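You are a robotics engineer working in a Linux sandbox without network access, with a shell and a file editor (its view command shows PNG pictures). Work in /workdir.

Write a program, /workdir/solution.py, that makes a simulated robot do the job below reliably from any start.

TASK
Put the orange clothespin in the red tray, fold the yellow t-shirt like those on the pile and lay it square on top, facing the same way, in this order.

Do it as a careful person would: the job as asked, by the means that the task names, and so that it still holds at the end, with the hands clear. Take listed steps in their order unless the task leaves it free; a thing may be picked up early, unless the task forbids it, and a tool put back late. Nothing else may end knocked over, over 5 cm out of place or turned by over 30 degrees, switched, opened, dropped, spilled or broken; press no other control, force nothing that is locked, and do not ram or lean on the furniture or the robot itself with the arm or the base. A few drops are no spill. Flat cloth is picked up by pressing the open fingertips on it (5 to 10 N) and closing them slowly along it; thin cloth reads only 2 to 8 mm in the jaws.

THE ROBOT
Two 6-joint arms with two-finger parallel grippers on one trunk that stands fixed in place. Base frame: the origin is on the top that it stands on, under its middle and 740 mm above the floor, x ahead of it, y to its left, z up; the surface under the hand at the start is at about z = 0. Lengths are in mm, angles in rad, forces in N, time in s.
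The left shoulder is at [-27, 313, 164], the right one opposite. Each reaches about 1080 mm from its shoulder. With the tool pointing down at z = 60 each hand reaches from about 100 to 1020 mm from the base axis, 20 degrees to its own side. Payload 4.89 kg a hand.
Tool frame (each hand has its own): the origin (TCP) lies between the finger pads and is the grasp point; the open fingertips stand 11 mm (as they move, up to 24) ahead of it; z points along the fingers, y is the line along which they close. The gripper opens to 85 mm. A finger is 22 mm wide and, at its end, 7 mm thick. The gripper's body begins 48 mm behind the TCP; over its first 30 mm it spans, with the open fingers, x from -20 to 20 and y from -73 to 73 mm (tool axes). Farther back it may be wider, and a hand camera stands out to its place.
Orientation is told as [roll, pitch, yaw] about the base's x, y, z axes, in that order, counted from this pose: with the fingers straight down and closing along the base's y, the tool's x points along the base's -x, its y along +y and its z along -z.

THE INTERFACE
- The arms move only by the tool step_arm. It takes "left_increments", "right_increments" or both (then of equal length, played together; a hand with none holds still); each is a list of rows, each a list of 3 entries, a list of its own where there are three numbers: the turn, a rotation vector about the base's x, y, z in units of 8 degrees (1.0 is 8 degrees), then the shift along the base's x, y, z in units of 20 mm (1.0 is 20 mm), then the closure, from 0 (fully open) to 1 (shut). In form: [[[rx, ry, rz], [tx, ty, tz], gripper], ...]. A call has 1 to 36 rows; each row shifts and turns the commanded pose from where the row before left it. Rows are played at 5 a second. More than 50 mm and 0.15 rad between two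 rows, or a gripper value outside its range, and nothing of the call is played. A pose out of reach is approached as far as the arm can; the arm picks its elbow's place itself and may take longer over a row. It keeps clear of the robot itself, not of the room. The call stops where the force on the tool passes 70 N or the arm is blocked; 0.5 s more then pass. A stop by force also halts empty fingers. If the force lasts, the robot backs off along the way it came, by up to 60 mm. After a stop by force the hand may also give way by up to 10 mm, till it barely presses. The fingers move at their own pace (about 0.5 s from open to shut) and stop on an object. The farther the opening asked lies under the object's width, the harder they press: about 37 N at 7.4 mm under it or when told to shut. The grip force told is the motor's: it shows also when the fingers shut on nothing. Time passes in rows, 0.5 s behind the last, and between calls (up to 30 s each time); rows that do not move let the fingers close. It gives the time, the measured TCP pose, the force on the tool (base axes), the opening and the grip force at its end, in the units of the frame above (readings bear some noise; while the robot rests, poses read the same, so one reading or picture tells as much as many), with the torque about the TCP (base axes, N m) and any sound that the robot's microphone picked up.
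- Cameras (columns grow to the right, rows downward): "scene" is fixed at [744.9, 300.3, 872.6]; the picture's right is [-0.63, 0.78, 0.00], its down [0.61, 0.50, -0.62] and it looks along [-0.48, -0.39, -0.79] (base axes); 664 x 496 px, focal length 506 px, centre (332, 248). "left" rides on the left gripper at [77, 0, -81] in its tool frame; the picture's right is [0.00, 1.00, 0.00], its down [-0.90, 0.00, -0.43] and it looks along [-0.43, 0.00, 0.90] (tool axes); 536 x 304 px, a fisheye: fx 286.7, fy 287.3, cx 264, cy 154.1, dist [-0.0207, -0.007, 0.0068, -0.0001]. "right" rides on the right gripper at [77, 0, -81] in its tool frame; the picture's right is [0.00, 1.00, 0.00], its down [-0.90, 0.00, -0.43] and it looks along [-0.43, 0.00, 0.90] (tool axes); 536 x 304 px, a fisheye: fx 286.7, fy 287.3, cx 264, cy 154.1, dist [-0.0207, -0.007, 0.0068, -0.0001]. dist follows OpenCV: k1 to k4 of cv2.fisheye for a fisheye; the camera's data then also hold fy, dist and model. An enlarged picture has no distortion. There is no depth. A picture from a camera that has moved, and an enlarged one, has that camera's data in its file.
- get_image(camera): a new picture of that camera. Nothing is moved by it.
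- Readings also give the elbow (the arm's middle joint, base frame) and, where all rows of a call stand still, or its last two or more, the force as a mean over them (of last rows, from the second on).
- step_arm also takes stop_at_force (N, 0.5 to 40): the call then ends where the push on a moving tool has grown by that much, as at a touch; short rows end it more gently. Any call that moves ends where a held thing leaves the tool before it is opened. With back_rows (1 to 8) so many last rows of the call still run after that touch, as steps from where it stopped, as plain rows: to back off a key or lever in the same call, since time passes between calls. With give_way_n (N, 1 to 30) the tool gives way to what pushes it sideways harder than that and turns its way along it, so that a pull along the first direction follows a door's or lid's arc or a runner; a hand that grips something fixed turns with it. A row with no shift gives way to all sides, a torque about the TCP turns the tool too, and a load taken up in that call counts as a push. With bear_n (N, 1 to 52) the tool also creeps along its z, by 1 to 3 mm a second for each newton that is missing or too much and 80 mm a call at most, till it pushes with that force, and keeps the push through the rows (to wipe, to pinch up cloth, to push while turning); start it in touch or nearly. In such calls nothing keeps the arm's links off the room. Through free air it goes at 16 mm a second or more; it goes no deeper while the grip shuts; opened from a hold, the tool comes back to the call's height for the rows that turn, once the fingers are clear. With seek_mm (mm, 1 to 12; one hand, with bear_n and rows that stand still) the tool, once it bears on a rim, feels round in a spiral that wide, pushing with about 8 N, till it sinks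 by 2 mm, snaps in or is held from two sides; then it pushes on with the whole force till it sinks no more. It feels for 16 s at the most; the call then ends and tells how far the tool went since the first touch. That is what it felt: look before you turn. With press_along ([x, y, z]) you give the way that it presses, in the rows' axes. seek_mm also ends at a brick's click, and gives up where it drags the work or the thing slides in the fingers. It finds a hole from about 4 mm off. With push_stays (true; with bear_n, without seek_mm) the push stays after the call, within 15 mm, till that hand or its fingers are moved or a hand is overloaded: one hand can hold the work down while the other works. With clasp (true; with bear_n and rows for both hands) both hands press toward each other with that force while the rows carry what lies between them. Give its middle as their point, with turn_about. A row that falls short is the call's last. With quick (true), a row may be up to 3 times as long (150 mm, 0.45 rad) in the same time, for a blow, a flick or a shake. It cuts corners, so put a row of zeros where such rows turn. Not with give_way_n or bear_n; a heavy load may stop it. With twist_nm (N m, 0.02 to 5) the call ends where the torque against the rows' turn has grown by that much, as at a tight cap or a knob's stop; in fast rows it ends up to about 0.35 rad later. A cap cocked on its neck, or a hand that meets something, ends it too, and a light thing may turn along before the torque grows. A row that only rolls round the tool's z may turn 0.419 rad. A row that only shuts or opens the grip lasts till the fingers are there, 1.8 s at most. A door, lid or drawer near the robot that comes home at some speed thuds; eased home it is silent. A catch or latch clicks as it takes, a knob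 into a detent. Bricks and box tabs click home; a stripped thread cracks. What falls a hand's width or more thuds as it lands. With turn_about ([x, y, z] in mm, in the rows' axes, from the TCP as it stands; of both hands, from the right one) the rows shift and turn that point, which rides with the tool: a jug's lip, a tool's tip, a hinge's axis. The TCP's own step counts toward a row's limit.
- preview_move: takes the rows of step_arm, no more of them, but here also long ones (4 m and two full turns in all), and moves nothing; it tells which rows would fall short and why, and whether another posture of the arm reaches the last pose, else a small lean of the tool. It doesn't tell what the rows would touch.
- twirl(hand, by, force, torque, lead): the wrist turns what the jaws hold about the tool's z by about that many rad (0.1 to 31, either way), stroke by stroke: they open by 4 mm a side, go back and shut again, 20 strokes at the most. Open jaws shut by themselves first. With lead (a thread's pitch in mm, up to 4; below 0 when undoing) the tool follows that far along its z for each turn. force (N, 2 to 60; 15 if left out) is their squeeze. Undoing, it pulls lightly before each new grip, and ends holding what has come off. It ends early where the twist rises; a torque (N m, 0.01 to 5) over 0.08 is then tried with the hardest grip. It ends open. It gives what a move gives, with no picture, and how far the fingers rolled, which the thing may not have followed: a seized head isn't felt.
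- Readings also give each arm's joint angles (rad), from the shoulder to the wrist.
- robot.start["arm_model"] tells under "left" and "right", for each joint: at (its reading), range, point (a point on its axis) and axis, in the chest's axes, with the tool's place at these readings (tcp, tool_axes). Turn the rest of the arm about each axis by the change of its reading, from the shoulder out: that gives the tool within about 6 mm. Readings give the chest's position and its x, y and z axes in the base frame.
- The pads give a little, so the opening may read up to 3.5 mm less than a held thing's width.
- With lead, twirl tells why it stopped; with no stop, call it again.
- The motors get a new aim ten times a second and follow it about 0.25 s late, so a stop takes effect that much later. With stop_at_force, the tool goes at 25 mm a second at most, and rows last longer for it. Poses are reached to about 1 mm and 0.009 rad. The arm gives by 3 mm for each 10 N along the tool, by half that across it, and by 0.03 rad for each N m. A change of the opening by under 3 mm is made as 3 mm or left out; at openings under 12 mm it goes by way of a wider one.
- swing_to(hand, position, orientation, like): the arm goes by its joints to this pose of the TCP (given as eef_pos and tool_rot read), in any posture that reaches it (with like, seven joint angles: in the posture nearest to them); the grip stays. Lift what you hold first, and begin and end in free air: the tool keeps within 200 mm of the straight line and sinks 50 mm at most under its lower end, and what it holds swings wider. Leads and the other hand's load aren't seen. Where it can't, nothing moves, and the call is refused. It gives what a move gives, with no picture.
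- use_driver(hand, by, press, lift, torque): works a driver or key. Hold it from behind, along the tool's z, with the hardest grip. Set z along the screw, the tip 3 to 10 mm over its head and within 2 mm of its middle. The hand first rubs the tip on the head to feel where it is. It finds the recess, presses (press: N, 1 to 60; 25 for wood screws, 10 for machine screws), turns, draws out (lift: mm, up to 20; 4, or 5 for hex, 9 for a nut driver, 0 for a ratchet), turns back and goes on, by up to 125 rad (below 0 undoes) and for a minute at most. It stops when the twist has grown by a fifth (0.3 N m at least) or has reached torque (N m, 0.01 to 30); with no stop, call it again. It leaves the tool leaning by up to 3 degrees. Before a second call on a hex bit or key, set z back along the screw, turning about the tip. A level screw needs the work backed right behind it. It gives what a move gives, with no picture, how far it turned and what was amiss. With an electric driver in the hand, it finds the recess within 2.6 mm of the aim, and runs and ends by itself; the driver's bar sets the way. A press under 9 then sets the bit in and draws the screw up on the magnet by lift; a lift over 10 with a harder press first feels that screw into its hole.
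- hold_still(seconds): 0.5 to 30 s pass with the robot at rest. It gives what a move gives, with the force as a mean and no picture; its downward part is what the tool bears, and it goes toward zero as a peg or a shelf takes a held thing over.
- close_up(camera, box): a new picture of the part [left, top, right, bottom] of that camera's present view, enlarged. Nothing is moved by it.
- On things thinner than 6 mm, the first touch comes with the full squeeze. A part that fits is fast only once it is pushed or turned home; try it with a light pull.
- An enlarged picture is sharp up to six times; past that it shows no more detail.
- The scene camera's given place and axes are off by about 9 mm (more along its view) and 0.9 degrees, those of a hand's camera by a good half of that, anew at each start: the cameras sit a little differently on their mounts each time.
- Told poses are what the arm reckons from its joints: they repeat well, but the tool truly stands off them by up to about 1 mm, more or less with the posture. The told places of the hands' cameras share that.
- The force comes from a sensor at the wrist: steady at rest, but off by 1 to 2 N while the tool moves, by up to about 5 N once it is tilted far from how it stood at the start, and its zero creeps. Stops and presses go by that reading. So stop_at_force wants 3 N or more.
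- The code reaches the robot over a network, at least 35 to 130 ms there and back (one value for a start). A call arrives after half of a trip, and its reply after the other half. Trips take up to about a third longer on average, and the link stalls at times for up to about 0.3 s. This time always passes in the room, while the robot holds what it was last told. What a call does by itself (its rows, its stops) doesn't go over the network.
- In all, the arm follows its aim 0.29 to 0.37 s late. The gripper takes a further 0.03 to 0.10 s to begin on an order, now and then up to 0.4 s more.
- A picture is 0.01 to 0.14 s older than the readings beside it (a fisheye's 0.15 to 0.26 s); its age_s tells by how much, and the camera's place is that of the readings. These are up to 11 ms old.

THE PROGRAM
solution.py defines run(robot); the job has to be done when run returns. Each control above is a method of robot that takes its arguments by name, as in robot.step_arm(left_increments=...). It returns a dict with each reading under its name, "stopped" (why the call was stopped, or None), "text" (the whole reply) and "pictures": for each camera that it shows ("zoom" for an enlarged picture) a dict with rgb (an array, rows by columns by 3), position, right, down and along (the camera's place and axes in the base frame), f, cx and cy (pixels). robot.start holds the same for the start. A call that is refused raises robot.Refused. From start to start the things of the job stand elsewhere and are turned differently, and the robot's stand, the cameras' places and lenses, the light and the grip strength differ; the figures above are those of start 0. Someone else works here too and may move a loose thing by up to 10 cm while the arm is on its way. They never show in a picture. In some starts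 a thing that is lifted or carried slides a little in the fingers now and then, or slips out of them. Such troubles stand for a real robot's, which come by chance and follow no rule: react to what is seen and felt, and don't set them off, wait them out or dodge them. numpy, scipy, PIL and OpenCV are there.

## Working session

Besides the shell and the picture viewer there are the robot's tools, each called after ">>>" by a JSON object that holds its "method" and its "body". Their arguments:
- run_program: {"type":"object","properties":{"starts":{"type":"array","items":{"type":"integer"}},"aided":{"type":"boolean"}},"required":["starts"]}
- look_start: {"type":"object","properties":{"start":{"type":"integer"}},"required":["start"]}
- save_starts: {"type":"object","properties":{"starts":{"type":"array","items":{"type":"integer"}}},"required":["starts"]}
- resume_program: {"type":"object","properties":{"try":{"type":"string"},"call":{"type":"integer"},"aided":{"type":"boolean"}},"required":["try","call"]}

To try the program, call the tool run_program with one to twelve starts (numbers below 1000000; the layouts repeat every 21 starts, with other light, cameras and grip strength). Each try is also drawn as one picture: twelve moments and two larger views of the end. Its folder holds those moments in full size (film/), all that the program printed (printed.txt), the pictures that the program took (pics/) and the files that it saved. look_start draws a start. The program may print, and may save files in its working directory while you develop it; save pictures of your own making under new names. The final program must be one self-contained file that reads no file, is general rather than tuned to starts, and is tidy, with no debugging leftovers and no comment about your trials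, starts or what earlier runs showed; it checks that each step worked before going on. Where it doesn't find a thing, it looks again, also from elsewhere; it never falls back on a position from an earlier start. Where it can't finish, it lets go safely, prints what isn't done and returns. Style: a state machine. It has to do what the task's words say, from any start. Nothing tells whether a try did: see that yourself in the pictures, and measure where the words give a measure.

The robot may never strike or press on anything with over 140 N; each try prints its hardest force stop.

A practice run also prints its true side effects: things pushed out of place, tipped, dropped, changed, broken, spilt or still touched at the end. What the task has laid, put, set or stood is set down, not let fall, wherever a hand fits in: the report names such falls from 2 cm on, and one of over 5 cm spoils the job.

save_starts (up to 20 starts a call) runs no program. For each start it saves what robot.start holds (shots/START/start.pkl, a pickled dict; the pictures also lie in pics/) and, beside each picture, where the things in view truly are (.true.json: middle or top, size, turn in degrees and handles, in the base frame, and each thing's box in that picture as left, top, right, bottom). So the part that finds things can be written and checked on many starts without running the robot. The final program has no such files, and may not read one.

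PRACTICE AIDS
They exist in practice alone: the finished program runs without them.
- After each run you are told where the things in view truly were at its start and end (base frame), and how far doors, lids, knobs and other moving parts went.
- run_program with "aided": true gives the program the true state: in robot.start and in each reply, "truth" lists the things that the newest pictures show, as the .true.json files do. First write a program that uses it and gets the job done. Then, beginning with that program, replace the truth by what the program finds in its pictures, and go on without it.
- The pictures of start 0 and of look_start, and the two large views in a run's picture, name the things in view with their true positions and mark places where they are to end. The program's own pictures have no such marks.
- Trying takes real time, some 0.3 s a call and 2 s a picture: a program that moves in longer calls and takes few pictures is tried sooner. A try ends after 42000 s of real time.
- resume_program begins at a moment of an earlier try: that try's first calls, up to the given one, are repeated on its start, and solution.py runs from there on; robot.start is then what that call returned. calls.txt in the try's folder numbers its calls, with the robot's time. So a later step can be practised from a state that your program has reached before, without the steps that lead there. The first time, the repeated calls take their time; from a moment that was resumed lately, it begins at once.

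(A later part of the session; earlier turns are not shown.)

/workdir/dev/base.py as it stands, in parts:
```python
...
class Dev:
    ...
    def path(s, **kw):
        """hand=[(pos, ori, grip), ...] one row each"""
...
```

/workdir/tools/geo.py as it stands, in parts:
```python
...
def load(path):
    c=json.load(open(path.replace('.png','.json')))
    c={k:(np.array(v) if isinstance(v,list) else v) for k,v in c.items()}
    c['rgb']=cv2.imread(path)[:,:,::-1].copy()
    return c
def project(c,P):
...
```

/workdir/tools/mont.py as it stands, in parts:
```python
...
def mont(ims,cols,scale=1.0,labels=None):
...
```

```bash
cd /workdir; cut -c1-200 runs/006_start3/log.txt; grep -h -c SHORT runs/006*/log.txt | xargs; grep -h "SHORT\|STOP" runs/006*/log.txt | cut -c1-150 | head -20; python3 - <<'E'
import sys,glob;sys.path.insert(0,'tools')
from geo import *;from mont import mont
S=[1,3,5,9,11,17,13,10,0,2,16]
ims=[];lab=[]
for i in S:
    fs=sorted(glob.glob(f'runs/006_start{i}/pics/*zoom.png'))
    ims.append(cv2.imread(fs[-1])[20:420,60:480]);lab.append(i)
cv2.imwrite('view/a.png',mont(ims,4,1,lab))
E
```

```text
[0] variant 1
[15] [160. 205.] {'name': 'folded blue t-shirt', 'centre': [105.0, 202.0, 42.0], 'size': [189.0, 229.0, 21.0], 'yaw': -89.0, 'tilt': 0, 'foot_top_z': [32.0, 53.0]}
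[49]  down t 18.6 l: p[424, -388, 3] F[0, -1, 2] w63.1 r: p[515, -564, 2] F[-1, 1, 4] w61.9
[196]  shut t 25.0 l: p[424, -387, 3] F[-1, -1, 2] w4.0 r: p[514, -564, 3] F[-1, 0, 4] w3.1
[326] up t 28.7 l: p[560, 1, 400] F[-3, -1, -1] w3.6 r: p[560, -400, 400] F[1, 1, -2] w3.1
[425] laid t 32.6 l: p[355, 28, 15] F[-2, 0, -1] w3.6 r: p[355, -427, 15] F[1, 1, -1] w3.1
[450] S1 own [[604, 15, 2], [641, -309, 4], [358, -412, 6], [366, 21, 6]] neck [485, -193, 7] open 0.67 top 27.0 corners [[349, -427], [641, -309], [604, 15], [334, 31]]
[468]  down t 44.4 l: p[596, 4, 2] F[-1, 0, 5] w36.0 r: p[626, -304, 2] F[-5, -1, 22] w37.2
[499]  shut t 46.1 l: p[585, -9, 2] F[0, 1, 5] w1.9 r: p[615, -295, 2] F[4, -3, 20] w2.4
[573] hang t 49.8 l: p[236, -142, 450] F[-2, -1, -1] w1.9 r: p[435, -348, 444] F[-1, 0, 0] w2.4
[575] hang own [[236, -141, 449], [436, -337, 448], [428, -395, 123], [147, -125, 131]] neck [296, -296, 48] open 0.25 top 458.0 corners [[392, -440], [439, -390], [164, -110], [139, -122]]
[640] laid t 53.1 l: p[520, 142, 13] F[-4, -2, -1] w1.9 r: p[718, -64, 8] F[-2, -3, 5] w2.4
[665] SHORT left 24 0.0 [541, 162, 53] ['right hand out of reach, approached as far as the arm can: row 3 (row 3: joint 3 at its end (1 is at the shoulder); short by 5.0 mm and 0.0 rad)']
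[665] SHORT right 38 0.03 [742, -39, 53] ['right hand out of reach, approached as far as the arm can: row 3 (row 3: joint 3 at its end (1 is at the shoulder); short by 5.0 mm and 0.0 rad)']
[668] SHORT left 343 0.6 [480, 380, 330] ['right hand out of reach, approached as far as the arm can: row 1 (row 1: joint 3 at its end (1 is at the shoulder); short by 11.0 mm and 0.0 rad)']
[668] SHORT right 485 1.72 [559, -101, 504] ['right hand out of reach, approached as far as the arm can: row 1 (row 1: joint 3 at its end (1 is at the shoulder); short by 11.0 mm and 0.0 rad)']
[669] S2 own [[518, 152, 11], [724, -56, 11], [545, -301, 5], [237, -29, 7]] neck [339, -258, 2] open 0.94 top 32.0 corners [[515, -343], [731, -54], [521, 152], [236, -19]]
[669] len 416.0 own uv [[423, 146], [409, -146], [108, -181], [99, 230]]
[674] SHORT right 13 0.01 [247, -33, 161] []
[690] SHORT left 12 0.0 [507, 137, -1] []
[690]  down t 63.6 l: p[512, 142, 9] F[0, 0, 0] w36.4 r: p[248, -33, 2] F[-2, -2, 10] w36.8
[724]  shut t 65.2 l: p[520, 126, 2] F[-3, 1, 8] w2.9 r: p[260, -44, 2] F[-3, 2, 12] w2.9
[767] folded t 67.9 l: p[566, 84, 12] F[-1, 0, 0] w2.9 r: p[419, -191, 12] F[-1, 0, 0] w2.9
[789] side own [[592, 77, 16], [724, -56, 11], [545, -301, 5], [429, -196, 24]] neck [339, -257, 2] open 0.73 top 32.0 corners [[515, -343], [731, -53], [556, 114], [297, -188]]
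[789] widths [[-178, 78], [-192, 81], [-167, 79], [-168, 83], [-169, 82]] u [-2, 418]
[804]  down t 79.7 l: p[710, -67, 2] F[-1, 0, 5] w36.8 r: p[541, -291, 3] F[-4, -1, 14] w36.8
[832]  shut t 81.4 l: p[697, -55, 2] F[0, -2, 6] w3.6 r: p[529, -280, 4] F[3, -2, 12] w6.5
[889] folded t 84.1 l: p[650, -12, 12] F[-1, 0, 0] w3.6 r: p[443, -201, 12] F[0, -1, 3] w6.5
[919] side own [[596, 77, 15], [644, 26, 19], [439, -201, 26], [426, -192, 11]] neck [339, -257, 2] open 0.52 top 50.0 corners [[410, -299], [692, -9], [563, 114], [297, -188]]
[919] widths [[-93, 80], [-90, 83], [-94, 81], [-97, 83], [-97, 80]] u [-1, 421]
[931]  down t 95.2 l: p[570, 93, 5] F[-1, 0, 6] w40.8 r: p[669, 2, 5] F[-2, 0, 7] w40.4
[968]  shut t 97.5 l: p[558, 78, 5] F[1, 0, 6] w4.8 r: p[655, -12, 5] F[0, 1, 6] w4.0
[1020] half t 100.7 l: p[313, -187, 25] F[1, 0, 1] w4.3 r: p[411, -278, 25] F[0, 1, 0] w4.0
[1048] half own [[309, -235, 9], [364, -275, 5], [442, -201, 24], [430, -192, 10]] neck [343, -255, 2] open 0.27 top 40.0 corners [[418, -315], [544, -160], [408, -49], [279, -203]]
[1048] widths [[-96, 77], [-95, 80], [-91, 81]] u [2, 209]
[1058] at edge t 111.5 l: p[473, -117, 6] F[-1, -1, 0] w53.5 r: p[481, -481, 333] F[-1, -1, 0] w85.2
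[1094] scooped t 113.8 l: p[461, -131, 7] F[-5, 0, 6] w8.4 r: p[481, -481, 333] F[-1, -1, 0] w85.2
[1146] lifted t 116.6 l: p[347, -254, 309] F[0, 0, -1] w7.6 r: p[481, -481, 333] F[-1, 0, 0] w85.2
[1150] lifted own [[300, -268, 126], [334, -288, 140], [364, -290, 230], [360, -262, 238]] neck [346, -261, 133] open 0.11 top 340.0 corners [[362, -336], [421, -279], [349, -172], [262, -252]]
[1201] over t 119.8 l: p[229, 206, 274] F[1, 0, -1] w5.2 r: p[481, -481, 333] F[-1, 0, 0] w85.2
[1278] placed t 123.0 l: p[16, 202, 68] F[2, 2, 1] w4.8 r: p[481, -481, 333] F[-1, 0, 0] w85.2
[1311] end own [[183, 252, 66], [161, 197, 56], [104, 175, 63], [94, 193, 79]] neck [192, 208, 86] open 0.24 top 102.0 corners [[-9, 124], [192, 151], [165, 292], [-6, 293]]
[1311] end t 128.6 l: p[-45, 201, 157] F[1, 2, 0] w36.0 r: p[210, 158, 303] F[-1, -2, 0] w85.2
5 5 6 6 5 6 5 5 6 0 6 6
[1104] SHORT right 35 0.03 [745, -42, 53] ['right hand out of reach, approached as far as the arm can: row 4 (row 4: joint 3 at its end (1 is at the s
[1105] SHORT left 322 0.98 [480, 380, 330] ['right hand out of reach, approached as far as the arm can: row 1 (row 1: joint 3 at its end (1 is at the 
[1105] SHORT right 482 0.98 [559, -101, 504] ['right hand out of reach, approached as far as the arm can: row 1 (row 1: joint 3 at its end (1 is at th
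[1109] SHORT left 12 0.0 [497, 143, 161] []
[1109] SHORT right 12 0.0 [236, -35, 161] []
[858] SHORT right 33 0.02 [744, -45, 53] ['right hand out of reach, approached as far as the arm can: row 4 (row 4: joint 3 at its end (1 is at the sh
[859] SHORT left 320 0.98 [480, 380, 330] ['right hand out of reach, approached as far as the arm can: row 1 (row 1: joint 3 at its end (1 is at the s
[859] SHORT right 483 0.98 [556, -101, 504] ['right hand out of reach, approached as far as the arm can: row 1 (row 1: joint 3 at its end (1 is at the
[863] SHORT left 13 0.0 [496, 145, 161] []
[863] SHORT right 12 0.01 [232, -32, 161] []
[766] SHORT left 25 0.01 [531, 171, 53] ['right hand out of reach, approached as far as the arm can: row 3 (row 3: joint 3 at its end (1 is at the sho
[766] SHORT right 43 0.03 [751, -49, 53] ['right hand out of reach, approached as far as the arm can: row 3 (row 3: joint 3 at its end (1 is at the sh
[769] SHORT left 337 0.6 [480, 380, 330] ['right hand out of reach, approached as far as the arm can: row 1 (row 1: joint 3 at its end (1 is at the sh
[769] SHORT right 490 1.73 [559, -101, 504] ['right hand out of reach, approached as far as the arm can: row 1 (row 1: joint 3 at its end (1 is at the
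[773] SHORT left 13 0.01 [504, 136, 161] []
[773] SHORT right 12 0.0 [243, -66, 161] []
[573] SHORT left 23 0.01 [534, 167, 53] ['right hand out of reach, approached as far as the arm can: row 3 (row 3: joint 3 at its end (1 is at the sho
[573] SHORT right 36 0.03 [746, -45, 53] ['right hand out of reach, approached as far as the arm can: row 3 (row 3: joint 3 at its end (1 is at the sh
[574] SHORT left 339 0.98 [480, 380, 330] ['right hand out of reach, approached as far as the arm can: row 1 (row 1: joint 3 at its end (1 is at the s
[574] SHORT right 485 0.98 [558, -101, 504] ['right hand out of reach, approached as far as the arm can: row 1 (row 1: joint 3 at its end (1 is at the
```

View /workdir/view/a.png

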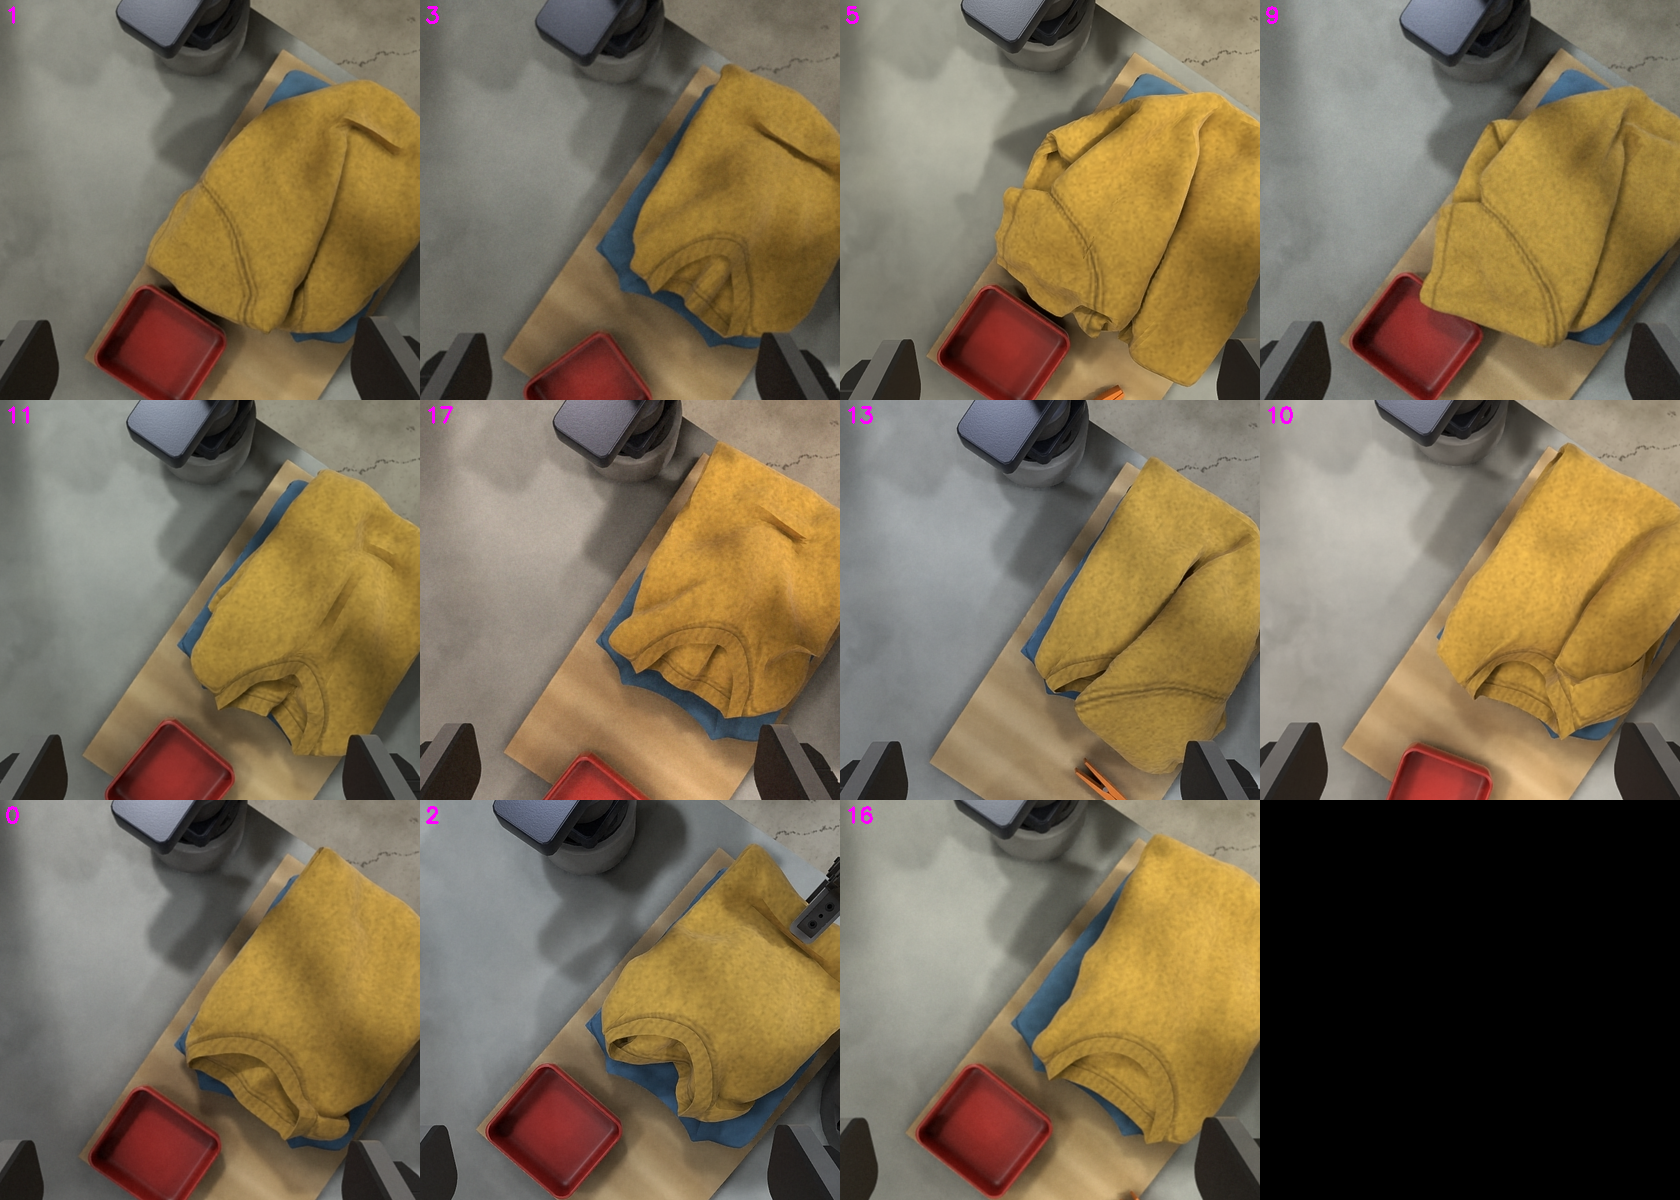

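```bash
cd /workdir; python3 - <<'E'
import sys,glob;sys.path.insert(0,'tools')
from geo import *;from mont import mont
S=[1,3,11,10,0,16]
ims=[];lab=[]
for i in S:
    fs=sorted(glob.glob(f'runs/006_start{i}/pics/*zoom.png'))
    for k in (-4,-3,-2):
        im=cv2.imread(fs[k]); ims.append(cv2.resize(im[40:400,80:440] if k!=-2 else im[80:340,140:400],(320,320)));lab.append(i)
cv2.imwrite('view/a.png',mont(ims,6,1,lab))
ims=[];lab=[]
for i in [1,5,11,17,10,0,16,2]:
    fs=sorted(glob.glob(f'runs/006_start{i}/pics/*scene.png'))
    c=load(fs[-3]); u,v=project(c,[229,206,200]).astype(int)
    im=cv2.copyMakeBorder(c['rgb'][:,:,::-1],150,150,150,150,0)[v+50:v+250,u+50:u+250]
    ims.append(cv2.resize(im,(320,320),interpolation=cv2.INTER_CUBIC));lab.append(i)
cv2.imwrite('view/b.png',mont(ims,4,1,lab))
E
for i in 1 3 5 9 11 17 13 10 0 2 16; do echo $i $(grep -h "variant" runs/006_start$i/log.txt) $(grep -h "S1 \|S2 " runs/006_start$i/log.txt | grep -o "open [0-9.]*") $(grep -h "own uv" runs/006_start$i/log.txt| cut -d']' -f2-) ; grep "widths" runs/006_start$i/log.txt | tail -2 | cut -d' ' -f2-; done
```

```text
1 [0] variant 0 open 0.67 open 0.92 len 393.0 own uv [[395, 158], [392, -158], [86, -180], [61, 230]]
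widths [[-86, 106], [-85, 98], [-90, 100], [-93, 98], [-92, 99]] u [-18, 406]
widths [[-99, 94], [-99, 91], [-96, 92]] u [-17, 197]
3 [0] variant 1 open 0.67 open 0.94 len 416.0 own uv [[423, 146], [409, -146], [108, -181], [99, 230]]
widths [[-93, 80], [-90, 83], [-94, 81], [-97, 83], [-97, 80]] u [-1, 421]
widths [[-96, 77], [-95, 80], [-91, 81]] u [2, 209]
5 [0] variant 2 open 0.66 open 0.89 len 382.0 own uv [[390, 158], [374, -158], [73, -174], [48, 228]]
widths [[-93, 104], [-87, 96], [-93, 99], [-96, 98], [-100, 96]] u [-13, 407]
widths [[-91, 106], [-88, 105], [-90, 106]] u [-2, 199]
9 [0] variant 3 open 0.66 open 0.92 len 402.0 own uv [[410, 156], [393, -156], [102, -164], [76, 236]]
widths [[-87, 99], [-81, 96], [-86, 98], [-90, 103], [-90, 101]] u [-1, 427]
widths [[-88, 102], [-86, 105], [-85, 104]] u [-9, 207]
11 [0] variant 4 open 0.68 open 0.94 len 401.0 own uv [[403, 161], [399, -161], [79, -175], [73, 235]]
widths [[-87, 83], [-87, 82], [-90, 78], [-94, 77], [-96, 76]] u [-4, 417]
widths [[-93, 74], [-95, 75], [-92, 73]] u [0, 209]
17 [0] variant 5 open 0.67 open 0.92 len 412.0 own uv [[418, 147], [406, -147], [111, -179], [75, 215]]
widths [[-83, 85], [-84, 84], [-86, 86], [-87, 87], [-87, 85]] u [-6, 422]
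widths [[-80, 89], [-82, 95], [-81, 93]] u [-4, 203]
13 [0] variant 6 open 0.65 open 0.92 len 389.0 own uv [[393, 160], [384, -160], [73, -178], [98, 171]]
widths [[-93, 78], [-90, 76], [-91, 81], [-93, 101], [-93, 126]] u [-8, 405]
widths [[-90, 106], [-90, 92], [-91, 88]] u [0, 194]
10 [0] variant 7 open 0.65 open 0.9 len 399.0 own uv [[407, 156], [391, -156], [99, -163], [61, 228]]
widths [[-77, 95], [-75, 94], [-79, 97], [-84, 93], [-86, 92]] u [-9, 410]
widths [[-86, 91], [-82, 96], [-80, 98]] u [-7, 197]
0 [0] variant 8 open 0.65 open 0.91 len 383.0 own uv [[388, 160], [379, -160], [79, -175], [57, 234]]
widths [[-77, 85], [-78, 83], [-81, 82], [-84, 78], [-87, 74]] u [-24, 408]
widths [[-88, 76], [-87, 77], [-87, 78]] u [-19, 194]
2 [0] variant 10 open 0.67 open 0.9 len 405.0 own uv [[408, 161], [403, -161], [105, -165], [93, 196]]
widths [[-82, 81], [-83, 80], [-86, 78], [-88, 79], [-89, 74]] u [-6, 422]
widths [[-84, 81], [-84, 85], [-83, 86]] u [-10, 201]
16 [0] variant 11 open 0.65 open 0.93 len 410.0 own uv [[417, 154], [403, -154], [110, -162], [90, 229]]
widths [[-79, 85], [-74, 85], [-79, 88], [-84, 87], [-84, 87]] u [-18, 425]
widths [[-86, 85], [-85, 86], [-83, 89]] u [-14, 205]
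```

View /workdir/view/a.png

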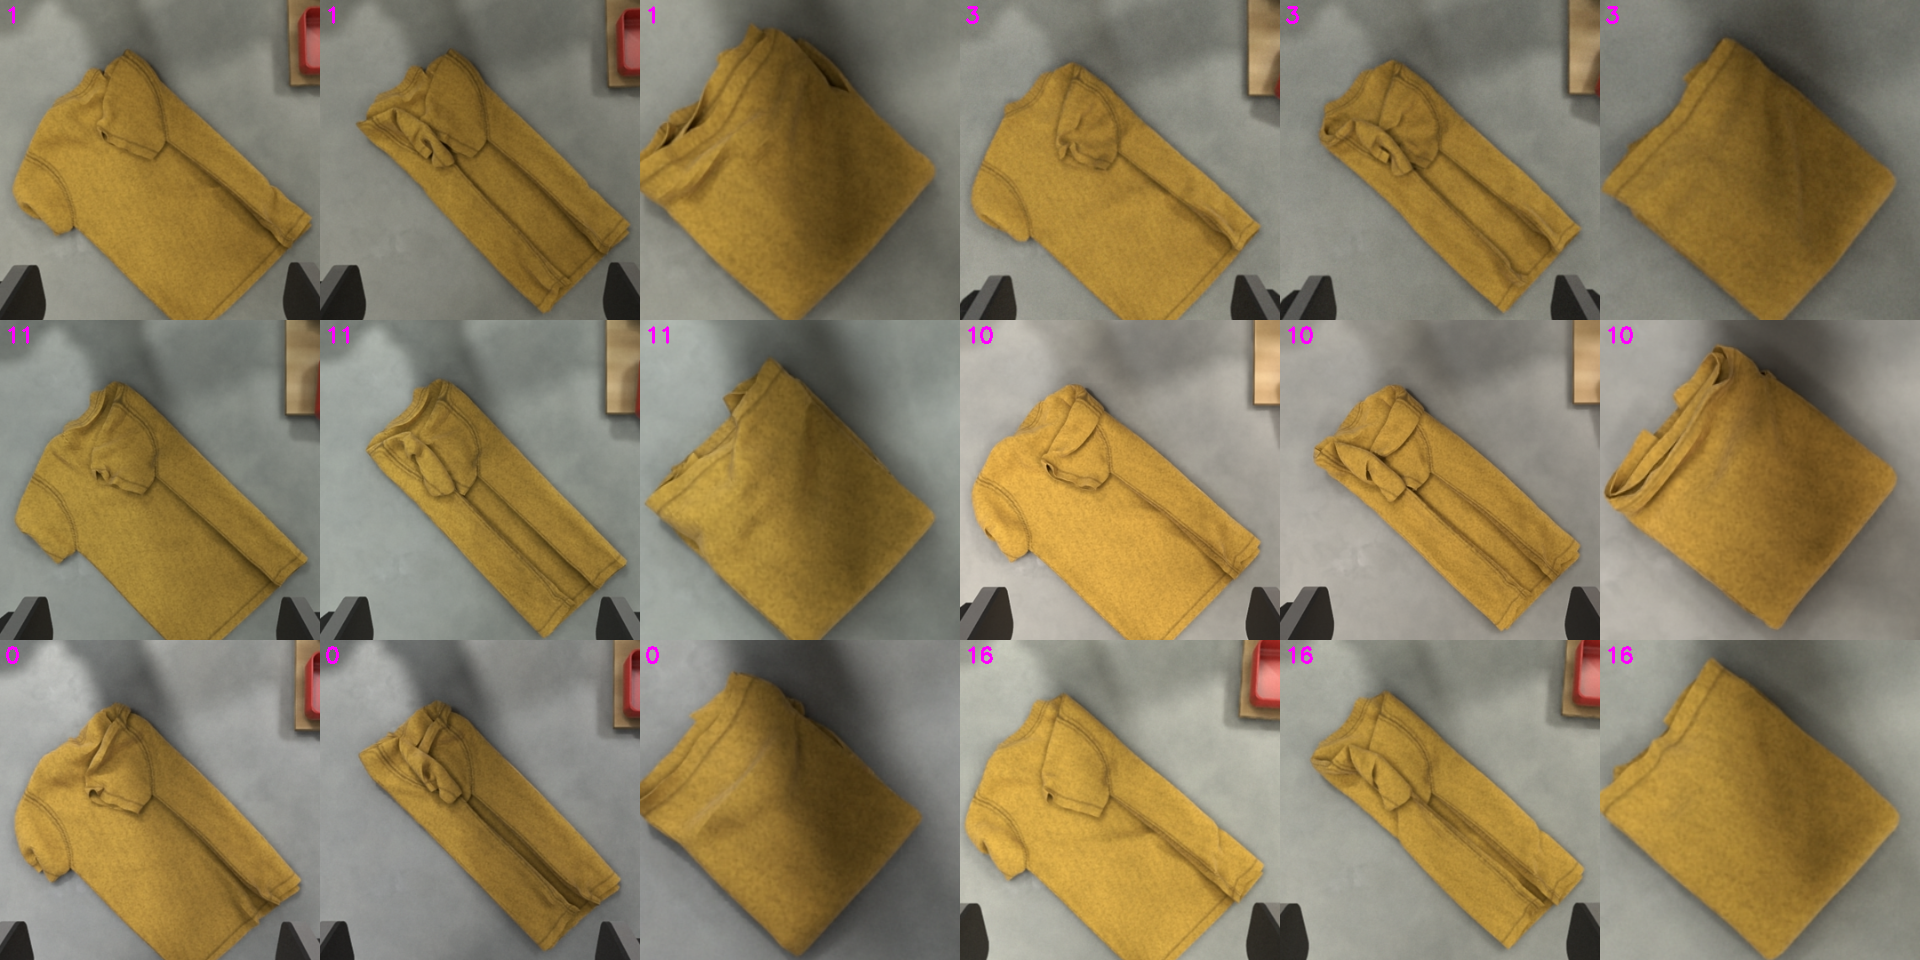

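View /workdir/view/b.png

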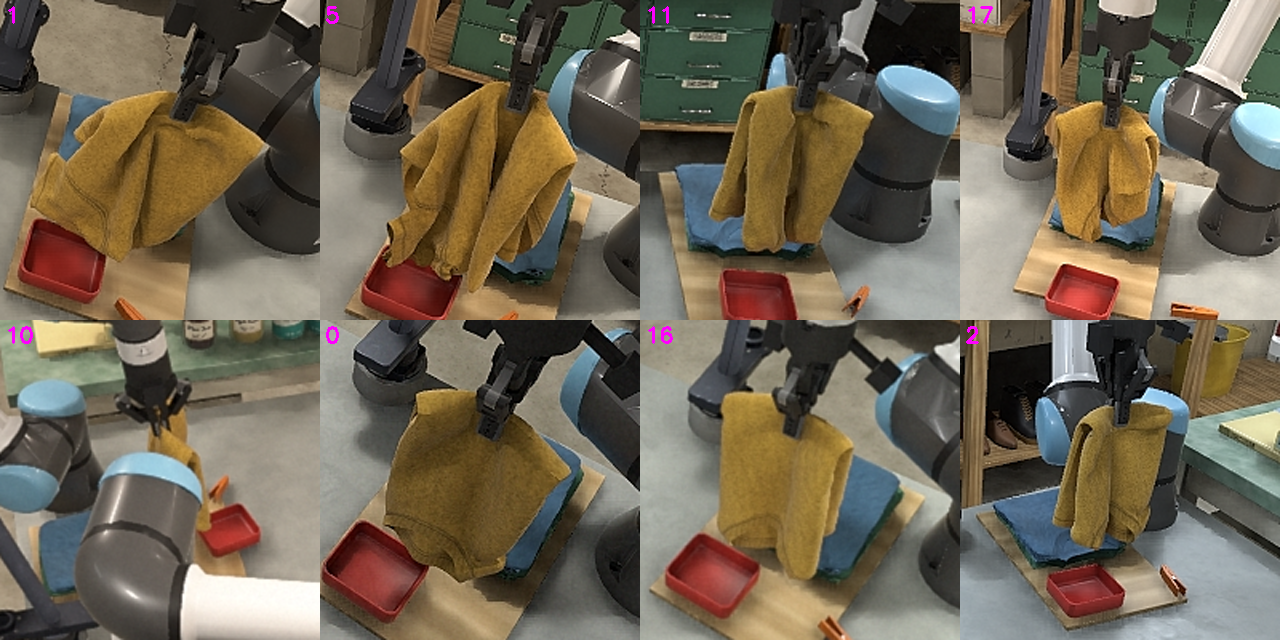

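```bash
cd /workdir && ls . dev tools runs && cat dev/base2.py
```

```text
.:
dev
pics
runs
shots
solution.py
start0
tools
view

dev:
base.py
base2.py
e1.py
e2.py
e3.py
e4.py

runs:
003_start0
004_start0
004_start19
004_start4
004_start8
005_start1
005_start10
005_start11
005_start13
005_start17
005_start3
005_start5
005_start9
006_start0
006_start1
006_start10
006_start11
006_start13
006_start16
006_start17
006_start2
006_start3
006_start4
006_start5
006_start9

tools:
geo.py
mont.py
import math, time
import numpy as np, cv2
from scipy.spatial.transform import Rotation
HANDS = ("left", "right")
BASE = {"left": np.array([60.0, 420.0]), "right": np.array([60.0, -420.0])}
TOOL_DOWN = np.diag([-1.0, 1.0, -1.0])
T0 = time.time()
def log(*a):
    with open("log.txt", "a") as f: print(f"[{time.time()-T0:.0f}]", *a, file=f)
def I(a): return np.round(np.array(a, float)).astype(int).tolist()
def unit(v): v = np.asarray(v, float); return v / np.linalg.norm(v)
def perp(v): return np.array([-v[1], v[0]])
def direction(a): return np.array([math.cos(a), math.sin(a)])
def angle(v): return math.atan2(v[1], v[0])
def wrap(a): return (a + math.pi) % (2 * math.pi) - math.pi
def ahead(w): return 24 - 57.15 * (0.9947 - math.cos(math.asin(-0.103 + w / 114.3)))
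def pose(xy, z, yaw, lean=(0, 0), w=0.0): return np.array([xy[0], xy[1], z, yaw, lean[0], lean[1], w], float)
def turn_of(p): return Rotation.from_rotvec([-p[5], p[4], 0]) * Rotation.from_rotvec([0, 0, p[3]])
def axes_of(p): return turn_of(p).as_matrix() @ TOOL_DOWN
def tcp_of(p): return p[:3] - ahead(p[6]) * axes_of(p)[:, 2]
def drop(p):
    A = axes_of(p); return 11 * abs(A[2, 0]) + (p[6] / 2 + 7) * abs(A[2, 1])
def on_top(p, z):
    p = p.copy(); p[2] = z + drop(p); return p
def moved(p, xy=(0, 0), z=0, w=None):
    p = p.copy(); p[:2] += xy; p[2] += z
    if w is not None: p[6] = w
    return p
def heading(h, xy):
    d = np.asarray(xy)[:2] - BASE[h]; off = math.asin(min(1, 133 / np.linalg.norm(d)))
    return angle(d) + (off if h == "left" else -off)
def yaw_for(h, xy, camera_side):
    hd = heading(h, xy); return hd + wrap(angle(-np.asarray(camera_side)) - hd)
def yaw_closing(h, xy, closing):
    hd = heading(h, xy); return hd + wrap(2 * (angle(closing) - math.pi / 2 - hd)) / 2
def view_pose(target, height, yaw, z=0.0):
    p = pose((0, 0), 0, yaw, 0.4445 * direction(yaw), 85)
    p[:3] = np.array([target[0], target[1], z + height]) - axes_of(p) @ np.array([77.0, 0, -81 - ahead(85)])
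    return p
class Arms:
    def __init__(s, robot):
        s.r = robot; s.last = dict(robot.start); s.truth = {}; s.take(robot.start)
        s.at = {h: s.measured(h) for h in HANDS}
    def measured(s, h):
        R = Rotation.from_euler("xyz", s.last[h + "_tool_rot"]); up = R.apply([0, 0, 1])
        lean = up[:2] / max(np.hypot(*up[:2]), 1e-9) * math.acos(np.clip(up[2], -1, 1))
        yaw = (Rotation.from_rotvec([-lean[1], lean[0], 0]).inv() * R).as_rotvec()[2]
        q = s.last[h + "_joint angles"]; guess = q[6] - q[0] if h == "left" else q[0] - q[6]
        w = s.last[h + "_grip_width"]; w = 0 if s.last[h + "_finger_force"] > 5 else min(w, 85)
        p = pose((0, 0), 0, guess + wrap(yaw - guess), lean, w)
        p[:3] = np.array(s.last[h + "_eef_pos"]) + ahead(w) * axes_of(p)[:, 2]
        return p
    def take(s, r):
        s.last.update(r)
        for t in r.get("truth", []): s.truth[t["name"]] = t
        return r
    def rows(s, paths, step, quick=False):
        at = {h: s.at[h] for h in paths}; rows = {h: [] for h in paths}
        for k in range(len(next(iter(paths.values())))):
            n = 1
            while True:
                seg = {h: [at[h] + (paths[h][k] - at[h]) * i / n for i in range(n + 1)] for h in paths}
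                new = {h: [[((turn_of(b) * turn_of(a).inv()).as_rotvec() / math.radians(8)).tolist(), ((tcp_of(b) - tcp_of(a)) / 20).tolist(), float(np.clip(1 - b[6] / 85, 0, 1))] for a, b in zip(v, v[1:])] for h, v in seg.items()}
                over = max(max(np.linalg.norm(r[0]) * math.radians(8) / (0.43 if quick else 0.145), np.linalg.norm(r[1]) * 20 / step) for v in new.values() for r in v)
                if over <= 1: break
                n = max(n + 1, math.ceil(n * over))
            for h in paths: rows[h] += new[h]; at[h] = paths[h][k]
        return rows
    def move(s, paths, step=48.0, **kw):
        paths = {h: [v] if isinstance(v, np.ndarray) else list(v) for h, v in paths.items()}
        rows = s.rows(paths, step, kw.get("quick")); n = len(next(iter(rows.values())))
        for k in range(0, n, 36):
            r = s.take(s.r.step_arm(**{h + "_increments": v[k:k + 36] for h, v in rows.items()}, **kw))
            if r["stopped"]: log("STOP", r["stopped"][:110]); break
        for h in paths:
            m = s.measured(h); goal = paths[h][-1]
            err = np.linalg.norm(tcp_of(m) - tcp_of(goal)); ea = (turn_of(m) * turn_of(goal).inv()).magnitude()
            if r["stopped"] or err > 12 or ea > 0.1:
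                if not r["stopped"]: log("SHORT", h, round(err), round(ea, 2), I(goal[:3]), [l for l in r["text"].split("\n") if "short" in l])
                m[6] = goal[6]; s.at[h] = m
            else: s.at[h] = goal.copy()
        return r
    def pic(s, cam, box=None):
        r = s.take(s.r.get_image(camera=cam) if box is None else s.r.close_up(camera=cam, box=box))
        return r["pictures"]["zoom" if box is not None else cam]
    def state(s, tag=""):
        L = s.last
        log(tag, "t", L["t"], *[f"{h[0]}: p{I(s.measured(h)[:3])} F{I(L[h+'_wrist_force'])} w{L[h+'_grip_width']}" for h in HANDS])
    def tell(s, tag=""):
        y = s.truth["yellow t-shirt"]
        log(tag, "own", I(y["own_corners"]), "neck", I(y["neck"]), "open", y["lies_open"], "top", y["top_z"], "corners", I(np.array(y["corners"])[:, :2]))
        return y
def project(c, P):
    d = np.asarray(P, float) - c["position"]
    x, y, z = d @ c["right"], d @ c["down"], d @ c["along"]
    z = np.where(z > 1, z, 1e-3)
    return np.stack([c["cx"] + c["f"] * x / z, c["cy"] + c["f"] * y / z], -1)
def yellow_points(c, z):
    hsv = cv2.cvtColor(c["rgb"], cv2.COLOR_RGB2HSV)
    m = ((hsv[..., 0] > 15) & (hsv[..., 0] < 33) & (hsv[..., 1] > 150)).astype(np.uint8)
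    n, lab, st, _ = cv2.connectedComponentsWithStats(cv2.morphologyEx(m, cv2.MORPH_OPEN, np.ones((3, 3))))
    v, u = np.nonzero(lab == 1 + np.argmax(st[1:, 4]))
    d = np.outer((u - c["cx"]) / c["f"], c["right"]) + np.outer((v - c["cy"]) / c["f"], c["down"]) + c["along"]
    return (c["position"] + d * ((z - c["position"][2]) / d[:, 2:3]))[:, :2]
```

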